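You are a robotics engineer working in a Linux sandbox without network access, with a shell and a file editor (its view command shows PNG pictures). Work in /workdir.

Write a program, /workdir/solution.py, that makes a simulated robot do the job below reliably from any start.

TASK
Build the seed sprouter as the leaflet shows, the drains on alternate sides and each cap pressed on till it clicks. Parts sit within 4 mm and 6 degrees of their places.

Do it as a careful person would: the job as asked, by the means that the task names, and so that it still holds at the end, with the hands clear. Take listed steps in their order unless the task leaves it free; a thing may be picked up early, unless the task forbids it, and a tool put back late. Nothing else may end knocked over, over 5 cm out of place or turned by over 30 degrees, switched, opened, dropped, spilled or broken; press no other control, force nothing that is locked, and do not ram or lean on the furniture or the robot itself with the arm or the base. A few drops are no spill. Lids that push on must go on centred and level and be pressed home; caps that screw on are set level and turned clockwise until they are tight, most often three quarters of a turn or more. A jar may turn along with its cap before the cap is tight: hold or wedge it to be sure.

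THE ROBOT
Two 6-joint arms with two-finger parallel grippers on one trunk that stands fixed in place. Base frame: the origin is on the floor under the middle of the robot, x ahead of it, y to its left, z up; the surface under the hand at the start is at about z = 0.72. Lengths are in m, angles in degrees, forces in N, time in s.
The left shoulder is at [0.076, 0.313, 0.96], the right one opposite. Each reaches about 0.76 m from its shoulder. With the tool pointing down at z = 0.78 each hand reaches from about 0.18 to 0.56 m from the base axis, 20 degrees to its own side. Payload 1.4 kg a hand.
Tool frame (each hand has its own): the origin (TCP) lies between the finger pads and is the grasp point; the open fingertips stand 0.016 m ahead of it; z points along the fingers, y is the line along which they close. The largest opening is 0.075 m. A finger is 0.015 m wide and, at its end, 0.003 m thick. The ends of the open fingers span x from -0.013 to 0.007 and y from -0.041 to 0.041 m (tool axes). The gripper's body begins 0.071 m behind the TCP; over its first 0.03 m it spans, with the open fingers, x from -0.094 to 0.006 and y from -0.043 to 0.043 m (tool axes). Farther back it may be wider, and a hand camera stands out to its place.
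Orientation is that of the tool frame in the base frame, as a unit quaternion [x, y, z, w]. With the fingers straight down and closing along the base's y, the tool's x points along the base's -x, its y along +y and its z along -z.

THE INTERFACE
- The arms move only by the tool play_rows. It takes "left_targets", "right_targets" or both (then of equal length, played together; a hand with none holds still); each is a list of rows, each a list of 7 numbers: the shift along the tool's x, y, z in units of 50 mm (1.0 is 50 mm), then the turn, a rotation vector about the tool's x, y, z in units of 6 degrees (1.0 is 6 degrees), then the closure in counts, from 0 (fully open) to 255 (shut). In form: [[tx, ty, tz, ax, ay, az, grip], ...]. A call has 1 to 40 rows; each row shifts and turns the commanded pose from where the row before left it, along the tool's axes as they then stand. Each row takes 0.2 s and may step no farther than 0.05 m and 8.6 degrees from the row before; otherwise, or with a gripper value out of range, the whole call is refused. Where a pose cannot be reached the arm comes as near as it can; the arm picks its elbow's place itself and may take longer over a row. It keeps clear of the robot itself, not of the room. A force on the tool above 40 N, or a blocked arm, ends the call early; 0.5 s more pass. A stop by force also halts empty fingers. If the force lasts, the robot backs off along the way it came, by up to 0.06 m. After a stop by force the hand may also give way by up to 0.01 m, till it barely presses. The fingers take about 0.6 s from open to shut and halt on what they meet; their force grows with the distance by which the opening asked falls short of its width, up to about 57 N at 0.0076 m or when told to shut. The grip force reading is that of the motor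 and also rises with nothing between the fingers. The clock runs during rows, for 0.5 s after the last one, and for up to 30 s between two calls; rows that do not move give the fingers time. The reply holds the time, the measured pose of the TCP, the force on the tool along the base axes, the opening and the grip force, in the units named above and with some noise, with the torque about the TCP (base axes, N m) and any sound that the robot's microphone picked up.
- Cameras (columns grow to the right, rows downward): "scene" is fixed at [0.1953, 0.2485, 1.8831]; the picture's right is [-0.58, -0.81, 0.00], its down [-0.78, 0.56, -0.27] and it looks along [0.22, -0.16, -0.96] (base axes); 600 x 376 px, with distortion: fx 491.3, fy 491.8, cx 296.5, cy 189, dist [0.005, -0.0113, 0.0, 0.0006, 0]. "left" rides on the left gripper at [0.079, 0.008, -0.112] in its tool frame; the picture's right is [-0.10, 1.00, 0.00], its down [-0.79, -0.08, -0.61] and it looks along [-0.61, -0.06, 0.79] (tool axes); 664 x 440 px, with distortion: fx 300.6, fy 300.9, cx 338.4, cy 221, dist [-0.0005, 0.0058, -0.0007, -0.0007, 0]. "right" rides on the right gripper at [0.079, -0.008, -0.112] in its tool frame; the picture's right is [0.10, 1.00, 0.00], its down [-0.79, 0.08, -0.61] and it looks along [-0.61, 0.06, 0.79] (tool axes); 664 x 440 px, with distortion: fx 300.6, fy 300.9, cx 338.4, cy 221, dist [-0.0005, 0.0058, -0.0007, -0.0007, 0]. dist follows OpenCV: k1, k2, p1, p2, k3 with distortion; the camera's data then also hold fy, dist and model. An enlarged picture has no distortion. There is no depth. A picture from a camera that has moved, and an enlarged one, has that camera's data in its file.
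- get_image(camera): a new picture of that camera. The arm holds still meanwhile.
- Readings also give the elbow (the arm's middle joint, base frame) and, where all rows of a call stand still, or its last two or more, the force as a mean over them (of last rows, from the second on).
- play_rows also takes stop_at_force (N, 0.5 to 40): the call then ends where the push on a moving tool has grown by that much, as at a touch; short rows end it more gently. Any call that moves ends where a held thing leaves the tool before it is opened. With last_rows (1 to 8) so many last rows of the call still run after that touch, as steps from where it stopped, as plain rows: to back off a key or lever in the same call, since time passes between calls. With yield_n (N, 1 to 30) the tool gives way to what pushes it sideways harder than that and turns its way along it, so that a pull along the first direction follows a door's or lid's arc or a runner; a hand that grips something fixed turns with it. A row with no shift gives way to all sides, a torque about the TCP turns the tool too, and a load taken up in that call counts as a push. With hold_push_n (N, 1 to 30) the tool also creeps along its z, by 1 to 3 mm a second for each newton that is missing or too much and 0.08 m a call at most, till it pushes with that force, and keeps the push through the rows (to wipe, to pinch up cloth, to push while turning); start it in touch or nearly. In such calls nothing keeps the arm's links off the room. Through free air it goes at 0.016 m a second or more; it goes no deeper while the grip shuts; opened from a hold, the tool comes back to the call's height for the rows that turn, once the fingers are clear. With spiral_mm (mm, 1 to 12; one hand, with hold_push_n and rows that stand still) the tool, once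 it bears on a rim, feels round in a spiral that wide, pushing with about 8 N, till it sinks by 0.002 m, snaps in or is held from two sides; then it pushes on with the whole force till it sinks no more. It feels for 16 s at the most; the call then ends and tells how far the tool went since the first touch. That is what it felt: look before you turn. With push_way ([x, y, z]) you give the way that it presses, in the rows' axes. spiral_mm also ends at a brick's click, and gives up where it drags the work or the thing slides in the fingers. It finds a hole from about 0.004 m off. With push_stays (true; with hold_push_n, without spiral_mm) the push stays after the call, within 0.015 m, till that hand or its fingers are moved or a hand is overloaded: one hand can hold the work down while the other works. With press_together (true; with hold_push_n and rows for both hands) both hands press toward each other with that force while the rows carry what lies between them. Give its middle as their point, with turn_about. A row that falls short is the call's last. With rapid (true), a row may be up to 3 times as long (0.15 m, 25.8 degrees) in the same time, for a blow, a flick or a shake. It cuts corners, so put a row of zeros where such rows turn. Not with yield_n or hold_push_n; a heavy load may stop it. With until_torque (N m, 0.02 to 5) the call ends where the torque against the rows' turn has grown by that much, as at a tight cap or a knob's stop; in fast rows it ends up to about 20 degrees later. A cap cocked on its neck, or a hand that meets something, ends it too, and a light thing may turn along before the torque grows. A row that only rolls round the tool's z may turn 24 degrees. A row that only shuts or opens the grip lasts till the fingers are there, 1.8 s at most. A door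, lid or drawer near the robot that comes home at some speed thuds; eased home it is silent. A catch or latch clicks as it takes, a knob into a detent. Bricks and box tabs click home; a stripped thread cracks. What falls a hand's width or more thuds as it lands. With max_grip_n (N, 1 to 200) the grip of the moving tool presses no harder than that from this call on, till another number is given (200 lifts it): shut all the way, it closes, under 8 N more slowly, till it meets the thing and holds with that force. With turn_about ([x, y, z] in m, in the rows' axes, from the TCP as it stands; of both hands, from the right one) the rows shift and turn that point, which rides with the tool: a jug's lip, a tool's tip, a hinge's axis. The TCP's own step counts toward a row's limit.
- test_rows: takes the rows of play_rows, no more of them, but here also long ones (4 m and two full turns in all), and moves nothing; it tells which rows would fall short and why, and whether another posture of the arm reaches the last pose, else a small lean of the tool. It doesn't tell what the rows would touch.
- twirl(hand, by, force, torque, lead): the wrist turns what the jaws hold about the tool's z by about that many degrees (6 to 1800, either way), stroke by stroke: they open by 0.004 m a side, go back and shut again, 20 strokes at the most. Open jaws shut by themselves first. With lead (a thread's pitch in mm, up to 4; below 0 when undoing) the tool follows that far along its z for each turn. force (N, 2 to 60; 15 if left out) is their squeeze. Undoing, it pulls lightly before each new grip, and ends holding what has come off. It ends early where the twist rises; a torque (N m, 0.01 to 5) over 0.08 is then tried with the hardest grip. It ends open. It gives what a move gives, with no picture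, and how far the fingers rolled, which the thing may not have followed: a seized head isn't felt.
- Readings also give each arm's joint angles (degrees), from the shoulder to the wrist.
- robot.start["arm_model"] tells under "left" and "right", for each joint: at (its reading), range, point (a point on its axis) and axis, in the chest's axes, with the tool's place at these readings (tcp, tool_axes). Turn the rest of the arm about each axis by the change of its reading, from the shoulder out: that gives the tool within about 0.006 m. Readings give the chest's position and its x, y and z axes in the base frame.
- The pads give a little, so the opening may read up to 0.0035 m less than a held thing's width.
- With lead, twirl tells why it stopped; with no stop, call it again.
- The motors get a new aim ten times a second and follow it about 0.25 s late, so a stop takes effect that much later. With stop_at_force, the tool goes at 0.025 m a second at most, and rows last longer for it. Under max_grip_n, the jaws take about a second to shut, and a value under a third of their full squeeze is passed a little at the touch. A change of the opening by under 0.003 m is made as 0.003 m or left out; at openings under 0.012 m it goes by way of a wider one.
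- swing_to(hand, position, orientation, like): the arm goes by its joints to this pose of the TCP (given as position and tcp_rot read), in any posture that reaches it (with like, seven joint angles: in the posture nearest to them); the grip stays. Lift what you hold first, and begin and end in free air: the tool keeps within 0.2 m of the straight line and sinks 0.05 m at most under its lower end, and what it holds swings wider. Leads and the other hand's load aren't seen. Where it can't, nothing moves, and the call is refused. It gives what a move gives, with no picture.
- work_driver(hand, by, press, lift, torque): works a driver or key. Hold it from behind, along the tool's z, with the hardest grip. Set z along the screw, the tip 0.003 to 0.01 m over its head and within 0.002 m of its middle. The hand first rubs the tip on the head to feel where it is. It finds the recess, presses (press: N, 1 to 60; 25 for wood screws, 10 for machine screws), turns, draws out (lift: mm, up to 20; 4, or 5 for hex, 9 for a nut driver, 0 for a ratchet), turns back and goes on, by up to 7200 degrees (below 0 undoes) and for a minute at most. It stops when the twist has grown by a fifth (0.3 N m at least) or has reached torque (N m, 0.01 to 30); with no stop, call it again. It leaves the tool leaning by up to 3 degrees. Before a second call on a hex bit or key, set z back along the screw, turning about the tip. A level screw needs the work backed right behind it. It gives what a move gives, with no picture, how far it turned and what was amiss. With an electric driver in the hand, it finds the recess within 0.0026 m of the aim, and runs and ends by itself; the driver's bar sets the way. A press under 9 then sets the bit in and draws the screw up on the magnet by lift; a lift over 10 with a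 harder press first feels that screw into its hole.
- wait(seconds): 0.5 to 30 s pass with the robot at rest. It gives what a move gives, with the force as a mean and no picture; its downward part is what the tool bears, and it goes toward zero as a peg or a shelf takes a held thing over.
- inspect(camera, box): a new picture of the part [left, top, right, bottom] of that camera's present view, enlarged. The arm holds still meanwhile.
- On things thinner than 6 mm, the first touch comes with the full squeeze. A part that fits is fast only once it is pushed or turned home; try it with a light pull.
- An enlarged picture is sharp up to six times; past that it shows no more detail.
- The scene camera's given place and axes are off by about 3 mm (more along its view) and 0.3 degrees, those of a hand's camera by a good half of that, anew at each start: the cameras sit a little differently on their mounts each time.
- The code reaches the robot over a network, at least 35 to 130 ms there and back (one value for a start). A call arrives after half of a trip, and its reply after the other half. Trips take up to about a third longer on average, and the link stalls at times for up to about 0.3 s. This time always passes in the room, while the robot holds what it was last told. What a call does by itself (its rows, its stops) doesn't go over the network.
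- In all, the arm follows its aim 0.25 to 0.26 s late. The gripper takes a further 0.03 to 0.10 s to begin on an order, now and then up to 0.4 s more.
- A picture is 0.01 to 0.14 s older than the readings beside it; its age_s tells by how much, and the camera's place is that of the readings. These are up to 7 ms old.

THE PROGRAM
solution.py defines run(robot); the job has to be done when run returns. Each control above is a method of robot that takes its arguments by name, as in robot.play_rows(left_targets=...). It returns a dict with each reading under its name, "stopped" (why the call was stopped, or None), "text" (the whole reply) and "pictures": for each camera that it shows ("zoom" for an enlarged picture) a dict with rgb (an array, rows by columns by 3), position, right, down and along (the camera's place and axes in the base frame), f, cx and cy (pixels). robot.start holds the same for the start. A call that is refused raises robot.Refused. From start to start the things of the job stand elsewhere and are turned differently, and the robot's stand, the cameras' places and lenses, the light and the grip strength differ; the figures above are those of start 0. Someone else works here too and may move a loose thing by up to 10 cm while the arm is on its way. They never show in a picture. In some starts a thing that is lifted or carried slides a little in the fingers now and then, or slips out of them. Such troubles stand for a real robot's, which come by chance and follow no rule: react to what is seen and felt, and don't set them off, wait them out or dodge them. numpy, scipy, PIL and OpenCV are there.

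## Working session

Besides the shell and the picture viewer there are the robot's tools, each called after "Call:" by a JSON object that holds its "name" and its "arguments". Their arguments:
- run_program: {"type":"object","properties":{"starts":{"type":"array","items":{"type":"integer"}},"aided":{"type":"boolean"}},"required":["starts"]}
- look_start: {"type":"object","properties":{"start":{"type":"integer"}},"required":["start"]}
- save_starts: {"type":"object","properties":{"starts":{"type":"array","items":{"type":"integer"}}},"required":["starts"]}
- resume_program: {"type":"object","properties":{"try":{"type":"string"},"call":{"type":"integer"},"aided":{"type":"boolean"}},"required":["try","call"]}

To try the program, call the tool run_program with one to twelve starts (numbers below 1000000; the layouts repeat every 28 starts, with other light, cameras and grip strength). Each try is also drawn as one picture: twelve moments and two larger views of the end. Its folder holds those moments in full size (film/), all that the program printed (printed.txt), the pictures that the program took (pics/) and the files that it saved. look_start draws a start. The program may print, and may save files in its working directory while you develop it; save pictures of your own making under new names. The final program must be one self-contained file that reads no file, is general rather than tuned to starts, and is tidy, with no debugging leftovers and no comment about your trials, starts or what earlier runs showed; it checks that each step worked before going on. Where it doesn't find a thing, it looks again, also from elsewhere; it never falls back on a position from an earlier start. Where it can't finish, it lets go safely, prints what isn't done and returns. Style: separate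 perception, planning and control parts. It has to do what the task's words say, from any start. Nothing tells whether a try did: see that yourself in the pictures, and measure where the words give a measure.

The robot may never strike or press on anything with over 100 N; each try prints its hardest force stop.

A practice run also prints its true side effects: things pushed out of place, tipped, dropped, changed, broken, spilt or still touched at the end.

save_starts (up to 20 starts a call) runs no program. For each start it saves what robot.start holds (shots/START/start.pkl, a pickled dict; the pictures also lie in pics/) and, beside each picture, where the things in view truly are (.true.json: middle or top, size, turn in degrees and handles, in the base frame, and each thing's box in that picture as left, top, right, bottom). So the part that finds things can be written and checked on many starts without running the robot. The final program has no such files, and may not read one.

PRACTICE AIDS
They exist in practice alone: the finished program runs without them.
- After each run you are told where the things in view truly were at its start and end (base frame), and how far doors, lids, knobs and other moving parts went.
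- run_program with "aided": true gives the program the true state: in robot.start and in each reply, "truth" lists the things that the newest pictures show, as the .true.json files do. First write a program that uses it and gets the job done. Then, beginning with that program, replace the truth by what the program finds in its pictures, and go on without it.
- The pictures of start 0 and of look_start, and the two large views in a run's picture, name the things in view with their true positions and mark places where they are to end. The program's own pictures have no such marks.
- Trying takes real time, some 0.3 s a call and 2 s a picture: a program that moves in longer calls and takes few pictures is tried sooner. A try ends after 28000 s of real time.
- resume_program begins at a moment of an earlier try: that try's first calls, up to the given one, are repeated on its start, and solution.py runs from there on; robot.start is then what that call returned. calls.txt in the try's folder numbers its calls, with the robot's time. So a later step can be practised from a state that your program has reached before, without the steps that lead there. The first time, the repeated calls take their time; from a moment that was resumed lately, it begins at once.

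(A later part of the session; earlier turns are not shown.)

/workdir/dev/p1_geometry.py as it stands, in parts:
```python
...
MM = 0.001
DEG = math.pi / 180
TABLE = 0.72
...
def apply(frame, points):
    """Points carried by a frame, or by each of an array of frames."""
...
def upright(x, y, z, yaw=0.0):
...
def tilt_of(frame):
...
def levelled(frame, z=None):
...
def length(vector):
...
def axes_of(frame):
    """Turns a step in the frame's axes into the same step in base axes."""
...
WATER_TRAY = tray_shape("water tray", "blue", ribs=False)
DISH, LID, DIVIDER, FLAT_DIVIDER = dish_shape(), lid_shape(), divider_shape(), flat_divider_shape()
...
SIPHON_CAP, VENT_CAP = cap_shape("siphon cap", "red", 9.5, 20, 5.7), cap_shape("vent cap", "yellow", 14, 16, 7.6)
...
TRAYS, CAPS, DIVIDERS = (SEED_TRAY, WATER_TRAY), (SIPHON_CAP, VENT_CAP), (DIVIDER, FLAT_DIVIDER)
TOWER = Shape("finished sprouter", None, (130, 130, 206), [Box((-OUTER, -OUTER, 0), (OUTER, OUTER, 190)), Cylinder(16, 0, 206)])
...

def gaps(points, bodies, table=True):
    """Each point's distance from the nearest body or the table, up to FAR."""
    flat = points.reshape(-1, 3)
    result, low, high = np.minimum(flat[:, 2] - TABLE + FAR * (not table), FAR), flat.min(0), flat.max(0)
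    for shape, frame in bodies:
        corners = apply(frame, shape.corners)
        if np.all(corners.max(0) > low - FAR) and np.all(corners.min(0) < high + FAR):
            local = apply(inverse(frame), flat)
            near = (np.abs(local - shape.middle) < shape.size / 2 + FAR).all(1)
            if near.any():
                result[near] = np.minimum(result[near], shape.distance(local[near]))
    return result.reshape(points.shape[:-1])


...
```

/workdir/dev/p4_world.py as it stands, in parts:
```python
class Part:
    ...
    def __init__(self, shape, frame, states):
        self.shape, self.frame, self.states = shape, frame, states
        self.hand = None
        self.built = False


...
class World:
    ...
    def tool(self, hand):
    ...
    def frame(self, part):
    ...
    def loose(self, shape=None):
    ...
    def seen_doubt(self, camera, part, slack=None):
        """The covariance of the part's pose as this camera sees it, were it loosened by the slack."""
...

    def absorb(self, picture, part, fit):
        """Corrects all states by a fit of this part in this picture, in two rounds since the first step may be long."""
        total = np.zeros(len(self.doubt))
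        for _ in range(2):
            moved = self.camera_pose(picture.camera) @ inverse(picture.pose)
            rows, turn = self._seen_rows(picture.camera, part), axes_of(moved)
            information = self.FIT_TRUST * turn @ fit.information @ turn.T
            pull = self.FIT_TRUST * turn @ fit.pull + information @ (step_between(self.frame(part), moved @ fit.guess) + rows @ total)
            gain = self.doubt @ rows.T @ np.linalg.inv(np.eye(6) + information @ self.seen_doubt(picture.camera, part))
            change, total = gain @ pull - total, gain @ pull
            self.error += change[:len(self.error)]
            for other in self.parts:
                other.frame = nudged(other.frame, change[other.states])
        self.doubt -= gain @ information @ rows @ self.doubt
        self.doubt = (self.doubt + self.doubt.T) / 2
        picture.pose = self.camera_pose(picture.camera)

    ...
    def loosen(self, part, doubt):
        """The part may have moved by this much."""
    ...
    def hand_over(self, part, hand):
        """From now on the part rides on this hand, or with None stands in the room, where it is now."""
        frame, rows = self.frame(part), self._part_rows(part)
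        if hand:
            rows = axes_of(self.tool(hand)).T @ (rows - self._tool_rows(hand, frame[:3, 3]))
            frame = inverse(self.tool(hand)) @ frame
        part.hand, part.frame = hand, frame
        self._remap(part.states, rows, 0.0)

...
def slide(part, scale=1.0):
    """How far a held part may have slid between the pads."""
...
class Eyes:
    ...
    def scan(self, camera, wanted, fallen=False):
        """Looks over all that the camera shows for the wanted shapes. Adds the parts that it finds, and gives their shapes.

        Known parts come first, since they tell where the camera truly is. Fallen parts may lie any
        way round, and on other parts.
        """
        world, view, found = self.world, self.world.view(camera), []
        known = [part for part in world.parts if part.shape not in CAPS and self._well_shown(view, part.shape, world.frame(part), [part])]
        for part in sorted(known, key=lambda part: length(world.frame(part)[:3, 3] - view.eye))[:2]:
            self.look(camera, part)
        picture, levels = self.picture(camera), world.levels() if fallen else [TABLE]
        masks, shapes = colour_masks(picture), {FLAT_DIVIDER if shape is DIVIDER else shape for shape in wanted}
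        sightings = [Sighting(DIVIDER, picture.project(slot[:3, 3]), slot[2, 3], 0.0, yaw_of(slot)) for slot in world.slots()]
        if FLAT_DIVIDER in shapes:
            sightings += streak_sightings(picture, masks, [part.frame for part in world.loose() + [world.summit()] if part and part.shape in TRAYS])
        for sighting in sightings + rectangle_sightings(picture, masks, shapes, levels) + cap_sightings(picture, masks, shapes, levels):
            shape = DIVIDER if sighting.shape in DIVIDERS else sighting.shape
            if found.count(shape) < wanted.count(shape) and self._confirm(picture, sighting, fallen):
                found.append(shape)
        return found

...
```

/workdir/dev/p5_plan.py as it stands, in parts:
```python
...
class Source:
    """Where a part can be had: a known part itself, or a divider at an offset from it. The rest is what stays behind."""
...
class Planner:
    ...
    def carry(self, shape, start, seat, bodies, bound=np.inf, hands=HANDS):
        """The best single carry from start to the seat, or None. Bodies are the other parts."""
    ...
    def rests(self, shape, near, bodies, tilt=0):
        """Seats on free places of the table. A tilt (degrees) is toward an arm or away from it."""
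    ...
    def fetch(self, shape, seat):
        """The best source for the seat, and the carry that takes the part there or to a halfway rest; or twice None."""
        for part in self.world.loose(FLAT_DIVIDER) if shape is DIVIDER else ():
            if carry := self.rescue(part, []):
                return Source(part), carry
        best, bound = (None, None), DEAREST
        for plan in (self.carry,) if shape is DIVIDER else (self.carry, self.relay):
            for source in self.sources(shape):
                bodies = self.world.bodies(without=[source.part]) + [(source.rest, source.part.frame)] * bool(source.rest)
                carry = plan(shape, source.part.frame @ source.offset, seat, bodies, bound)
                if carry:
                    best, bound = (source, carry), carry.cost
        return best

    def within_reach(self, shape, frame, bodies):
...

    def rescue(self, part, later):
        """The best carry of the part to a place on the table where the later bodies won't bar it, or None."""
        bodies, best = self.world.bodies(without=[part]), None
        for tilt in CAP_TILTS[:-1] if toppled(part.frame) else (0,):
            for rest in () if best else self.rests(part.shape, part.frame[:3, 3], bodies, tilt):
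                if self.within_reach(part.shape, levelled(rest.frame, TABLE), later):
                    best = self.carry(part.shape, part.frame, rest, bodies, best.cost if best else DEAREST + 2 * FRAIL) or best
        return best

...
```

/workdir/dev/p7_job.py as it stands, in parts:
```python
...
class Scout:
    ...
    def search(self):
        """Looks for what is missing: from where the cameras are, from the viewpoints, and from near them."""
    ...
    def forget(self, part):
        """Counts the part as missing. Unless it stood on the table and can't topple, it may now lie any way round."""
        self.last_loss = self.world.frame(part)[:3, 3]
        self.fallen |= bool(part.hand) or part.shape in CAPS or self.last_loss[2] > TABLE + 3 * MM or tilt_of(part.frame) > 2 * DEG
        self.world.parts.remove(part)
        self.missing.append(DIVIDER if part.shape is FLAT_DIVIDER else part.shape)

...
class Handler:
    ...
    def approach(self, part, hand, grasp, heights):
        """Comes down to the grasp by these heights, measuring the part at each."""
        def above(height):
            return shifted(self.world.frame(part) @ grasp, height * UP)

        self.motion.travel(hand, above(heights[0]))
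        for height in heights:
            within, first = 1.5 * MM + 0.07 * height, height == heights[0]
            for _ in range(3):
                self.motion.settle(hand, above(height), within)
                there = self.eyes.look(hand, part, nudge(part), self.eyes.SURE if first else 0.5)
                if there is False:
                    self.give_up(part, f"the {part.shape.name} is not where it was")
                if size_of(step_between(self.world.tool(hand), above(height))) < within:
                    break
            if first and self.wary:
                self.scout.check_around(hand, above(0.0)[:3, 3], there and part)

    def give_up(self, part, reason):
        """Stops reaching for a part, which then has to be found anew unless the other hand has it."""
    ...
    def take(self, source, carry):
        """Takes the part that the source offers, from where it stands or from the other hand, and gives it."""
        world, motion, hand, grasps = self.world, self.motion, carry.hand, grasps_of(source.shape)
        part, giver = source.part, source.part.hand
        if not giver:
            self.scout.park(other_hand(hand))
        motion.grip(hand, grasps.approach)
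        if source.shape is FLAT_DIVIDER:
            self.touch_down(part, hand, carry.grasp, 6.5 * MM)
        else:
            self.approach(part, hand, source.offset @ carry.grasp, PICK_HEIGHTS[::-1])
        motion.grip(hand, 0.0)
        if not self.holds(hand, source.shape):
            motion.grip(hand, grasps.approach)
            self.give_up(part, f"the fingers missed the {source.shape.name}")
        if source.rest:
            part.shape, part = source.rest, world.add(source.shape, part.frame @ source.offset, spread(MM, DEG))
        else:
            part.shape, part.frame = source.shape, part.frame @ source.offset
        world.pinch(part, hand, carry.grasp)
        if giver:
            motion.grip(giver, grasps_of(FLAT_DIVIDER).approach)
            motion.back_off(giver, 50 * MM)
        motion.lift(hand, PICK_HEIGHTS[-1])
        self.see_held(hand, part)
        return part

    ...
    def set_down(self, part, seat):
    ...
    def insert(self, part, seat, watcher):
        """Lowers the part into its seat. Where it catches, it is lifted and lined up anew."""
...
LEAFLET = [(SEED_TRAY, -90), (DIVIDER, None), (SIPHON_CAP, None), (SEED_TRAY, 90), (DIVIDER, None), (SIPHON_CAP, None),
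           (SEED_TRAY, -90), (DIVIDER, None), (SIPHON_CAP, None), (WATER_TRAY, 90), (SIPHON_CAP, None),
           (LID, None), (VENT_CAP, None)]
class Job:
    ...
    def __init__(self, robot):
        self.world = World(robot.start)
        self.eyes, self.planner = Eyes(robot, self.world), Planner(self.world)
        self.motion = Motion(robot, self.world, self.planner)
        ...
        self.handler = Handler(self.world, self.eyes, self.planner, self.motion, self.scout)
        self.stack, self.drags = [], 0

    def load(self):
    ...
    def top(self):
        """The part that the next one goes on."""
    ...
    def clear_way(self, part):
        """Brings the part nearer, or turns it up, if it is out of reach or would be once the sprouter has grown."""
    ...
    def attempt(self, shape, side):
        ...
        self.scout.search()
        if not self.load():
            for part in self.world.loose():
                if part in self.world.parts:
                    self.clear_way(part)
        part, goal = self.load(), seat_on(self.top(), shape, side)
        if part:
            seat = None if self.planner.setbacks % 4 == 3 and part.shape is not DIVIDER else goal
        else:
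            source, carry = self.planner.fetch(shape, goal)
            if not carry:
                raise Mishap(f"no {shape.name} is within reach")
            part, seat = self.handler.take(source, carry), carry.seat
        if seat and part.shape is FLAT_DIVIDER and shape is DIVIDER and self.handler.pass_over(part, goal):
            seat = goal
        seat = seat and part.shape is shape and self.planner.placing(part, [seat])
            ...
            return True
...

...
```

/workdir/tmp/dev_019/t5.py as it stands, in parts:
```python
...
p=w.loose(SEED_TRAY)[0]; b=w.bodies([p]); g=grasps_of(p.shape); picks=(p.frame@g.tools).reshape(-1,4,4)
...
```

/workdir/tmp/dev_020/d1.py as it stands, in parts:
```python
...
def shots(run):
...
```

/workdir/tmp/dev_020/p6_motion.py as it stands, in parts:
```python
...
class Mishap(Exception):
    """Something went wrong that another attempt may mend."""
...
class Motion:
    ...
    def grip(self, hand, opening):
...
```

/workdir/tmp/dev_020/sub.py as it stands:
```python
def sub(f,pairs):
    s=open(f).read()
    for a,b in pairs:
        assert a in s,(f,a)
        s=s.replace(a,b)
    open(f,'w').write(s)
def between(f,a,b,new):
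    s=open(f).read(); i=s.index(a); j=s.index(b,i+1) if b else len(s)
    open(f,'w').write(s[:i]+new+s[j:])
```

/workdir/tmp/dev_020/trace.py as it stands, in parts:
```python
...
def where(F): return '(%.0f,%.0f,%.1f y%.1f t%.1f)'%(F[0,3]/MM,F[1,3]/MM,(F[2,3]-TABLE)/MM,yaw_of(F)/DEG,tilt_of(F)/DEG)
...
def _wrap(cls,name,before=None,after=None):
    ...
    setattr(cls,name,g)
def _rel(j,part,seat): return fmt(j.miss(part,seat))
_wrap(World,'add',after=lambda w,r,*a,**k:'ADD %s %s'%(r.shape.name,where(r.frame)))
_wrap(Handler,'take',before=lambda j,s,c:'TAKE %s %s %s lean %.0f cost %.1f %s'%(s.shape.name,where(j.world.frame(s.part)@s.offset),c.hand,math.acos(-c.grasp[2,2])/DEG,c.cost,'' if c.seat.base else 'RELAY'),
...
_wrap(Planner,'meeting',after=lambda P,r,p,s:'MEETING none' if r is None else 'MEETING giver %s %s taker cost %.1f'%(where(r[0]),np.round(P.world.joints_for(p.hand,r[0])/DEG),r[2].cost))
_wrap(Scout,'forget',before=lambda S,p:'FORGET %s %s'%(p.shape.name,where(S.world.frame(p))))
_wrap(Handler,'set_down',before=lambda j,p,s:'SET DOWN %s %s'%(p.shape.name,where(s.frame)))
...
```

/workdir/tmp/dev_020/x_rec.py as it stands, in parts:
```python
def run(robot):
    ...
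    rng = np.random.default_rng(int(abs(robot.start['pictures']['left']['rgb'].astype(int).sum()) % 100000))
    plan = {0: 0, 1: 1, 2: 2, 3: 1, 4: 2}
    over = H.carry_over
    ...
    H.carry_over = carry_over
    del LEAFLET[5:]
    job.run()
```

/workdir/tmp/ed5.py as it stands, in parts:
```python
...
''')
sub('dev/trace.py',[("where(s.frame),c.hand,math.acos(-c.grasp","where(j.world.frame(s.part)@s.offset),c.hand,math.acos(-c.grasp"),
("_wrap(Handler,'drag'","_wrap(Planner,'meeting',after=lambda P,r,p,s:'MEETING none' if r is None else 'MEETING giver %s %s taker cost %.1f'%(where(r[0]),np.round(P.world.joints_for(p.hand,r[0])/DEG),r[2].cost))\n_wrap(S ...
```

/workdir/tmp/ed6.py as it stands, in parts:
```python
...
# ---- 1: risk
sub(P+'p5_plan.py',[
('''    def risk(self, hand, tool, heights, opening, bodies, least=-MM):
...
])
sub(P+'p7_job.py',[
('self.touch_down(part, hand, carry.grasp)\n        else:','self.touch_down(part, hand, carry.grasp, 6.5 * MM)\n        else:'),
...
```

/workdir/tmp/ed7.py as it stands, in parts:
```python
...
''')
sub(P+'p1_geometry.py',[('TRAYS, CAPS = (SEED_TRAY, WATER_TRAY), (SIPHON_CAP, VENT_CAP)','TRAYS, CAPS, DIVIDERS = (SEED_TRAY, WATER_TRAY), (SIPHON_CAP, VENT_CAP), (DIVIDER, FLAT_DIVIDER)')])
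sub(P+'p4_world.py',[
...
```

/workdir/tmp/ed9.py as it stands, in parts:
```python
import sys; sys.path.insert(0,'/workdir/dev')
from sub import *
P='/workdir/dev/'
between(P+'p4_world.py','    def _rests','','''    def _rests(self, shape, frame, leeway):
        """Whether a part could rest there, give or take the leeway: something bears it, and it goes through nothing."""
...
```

```bash
cd /workdir && cat > tmp/ed10.py <<'E'
import sys; sys.path.insert(0,'/workdir/dev')
from sub import *
P='/workdir/dev/'
sub(P+'p4_world.py',[
('''        self.hand = None
        self.built = False
''','''        self.hand, self.built = None, False
        self.picked_at = frame[:3, 3]
'''),
('''        if hand:
            rows = axes_of(self.tool(hand)).T''','''        if hand:
            part.picked_at = frame[:3, 3]
            rows = axes_of(self.tool(hand)).T'''),
('''    def absorb(self''','''    def vagueness(self, camera, part):
        """How far, in the least known direction, the part may be from where this camera expects it."""
        return math.sqrt(np.linalg.eigvalsh(self.seen_doubt(camera, part)[:3, :3])[-1])

    def absorb(self'''),
])
sub(P+'p5_plan.py',[
('''    def rescue(self, part, later):
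        """The best carry of the part to a place on the table where the later bodies won't bar it, or None."""''',
'''    def rescue(self, part, later, shunned=()):
        """The best carry of the part to a place on the table where the later bodies won't bar it, clear of the shunned ones; or None."""'''),
('self.rests(part.shape, part.frame[:3, 3], bodies, tilt):\n                if self.within','self.rests(part.shape, part.frame[:3, 3], bodies + list(shunned), tilt):\n                if self.within'),
])
sub(P+'p7_job.py',[
('''        self.last_loss = self.world.frame(part)[:3, 3]
        self.fallen |= bool(part.hand) or part.shape in CAPS or self.last_loss[2] > TABLE + 3 * MM or tilt_of(part.frame) > 2 * DEG
''','''        self.last_loss = (self.world.frame(part)[:3, 3] + part.picked_at) / 2 if part.hand else part.frame[:3, 3]
        self.fallen |= bool(part.hand) or part.shape in CAPS or self.last_loss[2] > TABLE + 3 * MM or tilt_of(part.frame) > 2 * DEG
'''),
('''            within, first = 1.5 * MM + 0.07 * height, height == heights[0]
''','''            within, first = 1.5 * MM + 0.07 * height, height == heights[0]
            if height < 20 * MM and self.world.vagueness(hand, part) > 4 * MM:
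                self.give_up(part, f"the {part.shape.name} cannot be made out")
'''),
('''        self.stack, self.drags = [], 0
''','''        self.stack, self.drags, self.shunted = [], 0, []
'''),
('''        if carry:
            self.scout.search()

''','''        if carry or self.make_room(part.frame[:3, 3], 0.14):
            self.scout.search()

    def make_room(self, place, radius):
        """Moves the nearest loose tray or lid away from a place where it may bar or hide a part. Tells whether it did."""
        later = [(TOWER, levelled(self.top().frame, TABLE))]
        distances = {part: length((part.frame[:3, 3] - place)[:2]) for part in self.world.loose() if part.shape in (LID, *TRAYS)}
        for part in sorted(distances, key=distances.get):
            if 0 < distances[part] < radius and self.shunted.count(part.shape) < 2:
                self.shunted.append(part.shape)
                if carry := self.planner.rescue(part, later, [(part.shape, part.frame), (SIPHON_CAP, upright(*place[:2], TABLE))]):
                    self.handler.set_down(self.handler.take(Source(part), carry), carry.seat)
                    return True
        return False

'''),
('''        if not self.load():
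            for part in self.world.loose():
                if part in self.world.parts:
                    self.clear_way(part)
''','''        if not self.load():
            if self.scout.fallen and self.make_room(self.scout.last_loss, 0.2):
                self.scout.search()
            for part in self.world.loose():
                if part in self.world.parts and (self.planner.setbacks < 4 or kind_of(part.shape) is shape):
                    self.clear_way(part)
'''),
('self.missing.append(DIVIDER if part.shape is FLAT_DIVIDER else part.shape)','self.missing.append(kind_of(part.shape))'),
('''            if not carry:
                raise Mishap(f"no {shape.name} is within reach")
''','''            if not carry:
                for part in self.world.loose(shape):
                    self.make_room(part.frame[:3, 3], 0.18)
                raise Mishap(f"no {shape.name} is within reach")
'''),
('''        if giver:
            motion.grip(giver''','''        if source.shape is FLAT_DIVIDER:
            world.loosen(part, slide(part))
        if giver:
            motion.grip(giver'''),
])
sub(P+'p4_world.py',[('shape = DIVIDER if sighting.shape in DIVIDERS else sighting.shape','shape = kind_of(sighting.shape)')])
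sub(P+'p1_geometry.py',[('''def gaps(points''','''def kind_of(shape):
    """The shape by which the kit lists a part."""
    return DIVIDER if shape in DIVIDERS else shape


def gaps(points''')])
E
python3 tmp/ed10.py; sed -n '/^class Job/,$p' dev/p7_job.py | sed -n 1,85p
```

```text
class Job:
    """Works through the leaflet, with several attempts at each step."""

    ATTEMPTS, DRAGS = 14, 7

    def __init__(self, robot):
        self.world = World(robot.start)
        self.eyes, self.planner = Eyes(robot, self.world), Planner(self.world)
        self.motion = Motion(robot, self.world, self.planner)
        self.scout = Scout(self.world, self.eyes, self.planner, self.motion)
        self.handler = Handler(self.world, self.eyes, self.planner, self.motion, self.scout)
        self.stack, self.drags, self.shunted = [], 0, []

    def load(self):
        return next((part for part in self.world.parts if part.hand), None)

    def top(self):
        """The part that the next one goes on."""
        if not self.stack and not self.world.loose(DISH):
            raise Mishap("the dish is not found")
        return (self.stack or self.world.loose(DISH))[-1]

    def clear_way(self, part):
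        """Brings the part nearer, or turns it up, if it is out of reach or would be once the sprouter has grown."""
        later = [(TOWER, levelled(self.top().frame, TABLE))]
        if part.shape in (DISH, DIVIDER, *HOLDERS) or self.planner.within_reach(part.shape, part.frame, later):
            return
        if carry := self.planner.rescue(part, later):
            self.handler.set_down(self.handler.take(Source(part), carry), carry.seat)
        elif part.shape in DRAG_STANCES and self.drags < self.DRAGS and (carry := self.planner.drag(part, later)):
            self.drags += 1
            self.handler.drag(part, carry)
        if carry or self.make_room(part.frame[:3, 3], 0.14):
            self.scout.search()

    def make_room(self, place, radius):
        """Moves the nearest loose tray or lid away from a place where it may bar or hide a part. Tells whether it did."""
        later = [(TOWER, levelled(self.top().frame, TABLE))]
        distances = {part: length((part.frame[:3, 3] - place)[:2]) for part in self.world.loose() if part.shape in (LID, *TRAYS)}
        for part in sorted(distances, key=distances.get):
            if 0 < distances[part] < radius and self.shunted.count(part.shape) < 2:
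                self.shunted.append(part.shape)
                if carry := self.planner.rescue(part, later, [(part.shape, part.frame), (SIPHON_CAP, upright(*place[:2], TABLE))]):
                    self.handler.set_down(self.handler.take(Source(part), carry), carry.seat)
                    return True
        return False

    def attempt(self, shape, side):
        """Brings a step of the leaflet nearer to its end. Tells whether it is done."""
        self.scout.search()
        if not self.load():
            if self.scout.fallen and self.make_room(self.scout.last_loss, 0.2):
                self.scout.search()
            for part in self.world.loose():
                if part in self.world.parts and (self.planner.setbacks < 4 or kind_of(part.shape) is shape):
                    self.clear_way(part)
        part, goal = self.load(), seat_on(self.top(), shape, side)
        if part:
            seat = None if self.planner.setbacks % 4 == 3 and part.shape is not DIVIDER else goal
        else:
            source, carry = self.planner.fetch(shape, goal)
            if not carry:
                for part in self.world.loose(shape):
                    self.make_room(part.frame[:3, 3], 0.18)
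                raise Mishap(f"no {shape.name} is within reach")
            part, seat = self.handler.take(source, carry), carry.seat
        if seat and part.shape is FLAT_DIVIDER and shape is DIVIDER and self.handler.pass_over(part, goal):
            seat = goal
        seat = seat and part.shape is shape and self.planner.placing(part, [seat])
        if seat and seat.base:
            self.handler.install(part, seat)
            seat.base.built = part.built = True
            self.stack += [part] * (shape in (LID, *TRAYS))
            return True
        self.put_away(part, seat)
        return False

    def put_away(self, part, seat=None):
        """Sets the held part down on the table."""
        seat = seat or self.planner.resting(part)
        if not seat:
            raise Mishap(f"there is no free place for the {part.shape.name}")
        self.handler.set_down(part, seat)

    def recover(self):
```

```bash
cd /workdir && python3 - <<'E'
import sys; sys.path.insert(0,'/workdir/dev')
from sub import *
sub('dev/x_rec.py',[('plan = {0: 0, 1: 1, 2: 2, 3: 1, 4: 2}','plan = {1: 1, 2: 1, 4: 1, 5: 1, 6: 1, 7: 1}'),
('    del LEAFLET[5:]\n','    LEAFLET[5:] = [(WATER_TRAY, -90), (LID, None), (VENT_CAP, None)]\n')])
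sub('dev/trace.py',[("after=lambda w,r,*a,**k:'ADD %s %s'%(r.shape.name,where(r.frame)))","after=lambda w,r,*a,**k:'ADD %s %s %s'%(r.shape.name,where(r.frame),_true(r)))"),
("def _rel(",'''def _true(part):
    T=_S['truth']; T=T.get('things',T) if isinstance(T,dict) else T
    if isinstance(T,dict): T=sum(T.values(),[])
    T=[t for t in T if part.shape.name.split()[-1]==t['name'].split()[-1]]
    if not T: return ''
    m=apply(part.frame,part.shape.middle); t=min(T,key=lambda t:length(m-t['centre']))
    return 'err %s true t%s'%(np.round((m-t['centre'])/MM).astype(int),t.get('tilt'))
def _rel('''),
("_wrap(Scout,'forget'","_wrap(Job,'make_room',before=lambda j,p,r:'MAKE ROOM %s %.2f'%(np.round(p,2),r))\n_wrap(World,'vagueness',after=lambda w,r,c,p:'  vague %s %.1f'%(p.shape.name,r/MM))\n_wrap(Scout,'forget'")])
E
cd dev; python3 - <<'E'
from d1 import *
S,_=shots('019_start0'); t=[r.truth for r in S if r.truth][0]; print(type(t), t[0] if isinstance(t,list) else t.keys())
E
cd ..; ./build.sh x_rec.py; cd dev; OMP_NUM_THREADS=1 timeout 500 python3 t5.py flat 0 2 6 11
```

```text
<class 'list'> {'name': 'green seed tray', 'centre': [0.423, 0.05, 0.78], 'size': [0.13, 0.13, 0.042], 'yaw': -90.0, 'tilt': 0, 'foot_top_z': [0.759, 0.801]}
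2540 lines
0 fallen divider (0.41 -0.14) gap 4 NO PICK 2s
0 fallen divider (0.43 -0.17) gap 4 NO PICK 0s
0 fallen divider (0.35 -0.17) gap 4 pick l6.7/38 off -43 2s meet [ 0.3  -0.1   0.97] y0 J[-80  32 112 -54 -42  90] taker 2.9/30 off 7 gap 12 between 28 12s
0 fallen divider (0.45 0.05) gap 0 [rescue l3.2/0 t0 3s] pick l2.9/0 off 35 5s meet [ 0.3  -0.1   0.97] y-30 J[-76  24 127 -61 -46  90] taker 2.6/30 off -15 gap 7 between 32 15s
2 fallen divider (0.42 -0.11) gap 20 pick r3.2/0 off 37 3s meet [0.3  0.1  0.97] y60 J[ 75  20 135 -64  15 -90] taker 1.8/20 off 3 gap 12 between 35 9s
2 fallen divider (0.59 -0.32) gap 5 pick r6.7/0 off -37 1s meet [0.3  0.1  0.97] y-120 J[ 75  20 135 -64  15 -90] taker 2.0/20 off 8 gap 22 between 36 7s
2 fallen divider (0.53 -0.23) gap 8 pick r3.1/10 off 33 1s meet [0.3  0.1  0.97] y-150 J[ 74  21 132 -63  34 -90] taker 2.7/20 off -3 gap 7 between 47 8s
2 fallen divider (0.44 0.00) gap 0 [rescue l3.3/10 t0 3s] pick l3.0/0 off 35 6s meet [ 0.3  -0.1   0.97] y150 J[-74  22 130 -62 -44 -90] taker 2.7/20 off -19 gap 7 between 35 17s
6 fallen divider (0.45 -0.14) gap 4 NO PICK 3s
6 fallen divider (0.42 -0.28) gap 6 pick r3.5/0 off -35 2s meet [0.3  0.1  0.97] y-150 J[ 74  22 130 -62  44  90] taker 2.7/20 off 19 gap 7 between 35 9s
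6 fallen divider (0.47 -0.11) gap 4 NO PICK 0s
6 fallen divider (0.44 0.00) gap 0 [rescue l3.3/10 t0 3s] pick l3.0/0 off 35 5s meet [ 0.3  -0.1   0.97] y150 J[-74  22 130 -62 -44 -90] taker 2.7/20 off -19 gap 7 between 35 16s
11 fallen divider (0.29 -0.20) gap 16 pick l3.8/20 off -48 2s meet [ 0.46 -0.1   0.9 ] y-30 J[-61  49 102 -62 -51 -90] taker 1.8/20 off -3 gap 9 between 38 10s
11 fallen divider (0.38 -0.19) gap 4 NO PICK 1s
11 fallen divider (0.37 -0.10) gap 4 NO PICK 8s
11 fallen divider (0.44 0.05) gap 0 [rescue l3.2/0 t0 3s] pick l2.9/0 off 35 5s meet [ 0.3  -0.1   0.97] y-30 J[-76  24 127 -61 -46  90] taker 2.6/30 off -15 gap 7 between 32 14s
```

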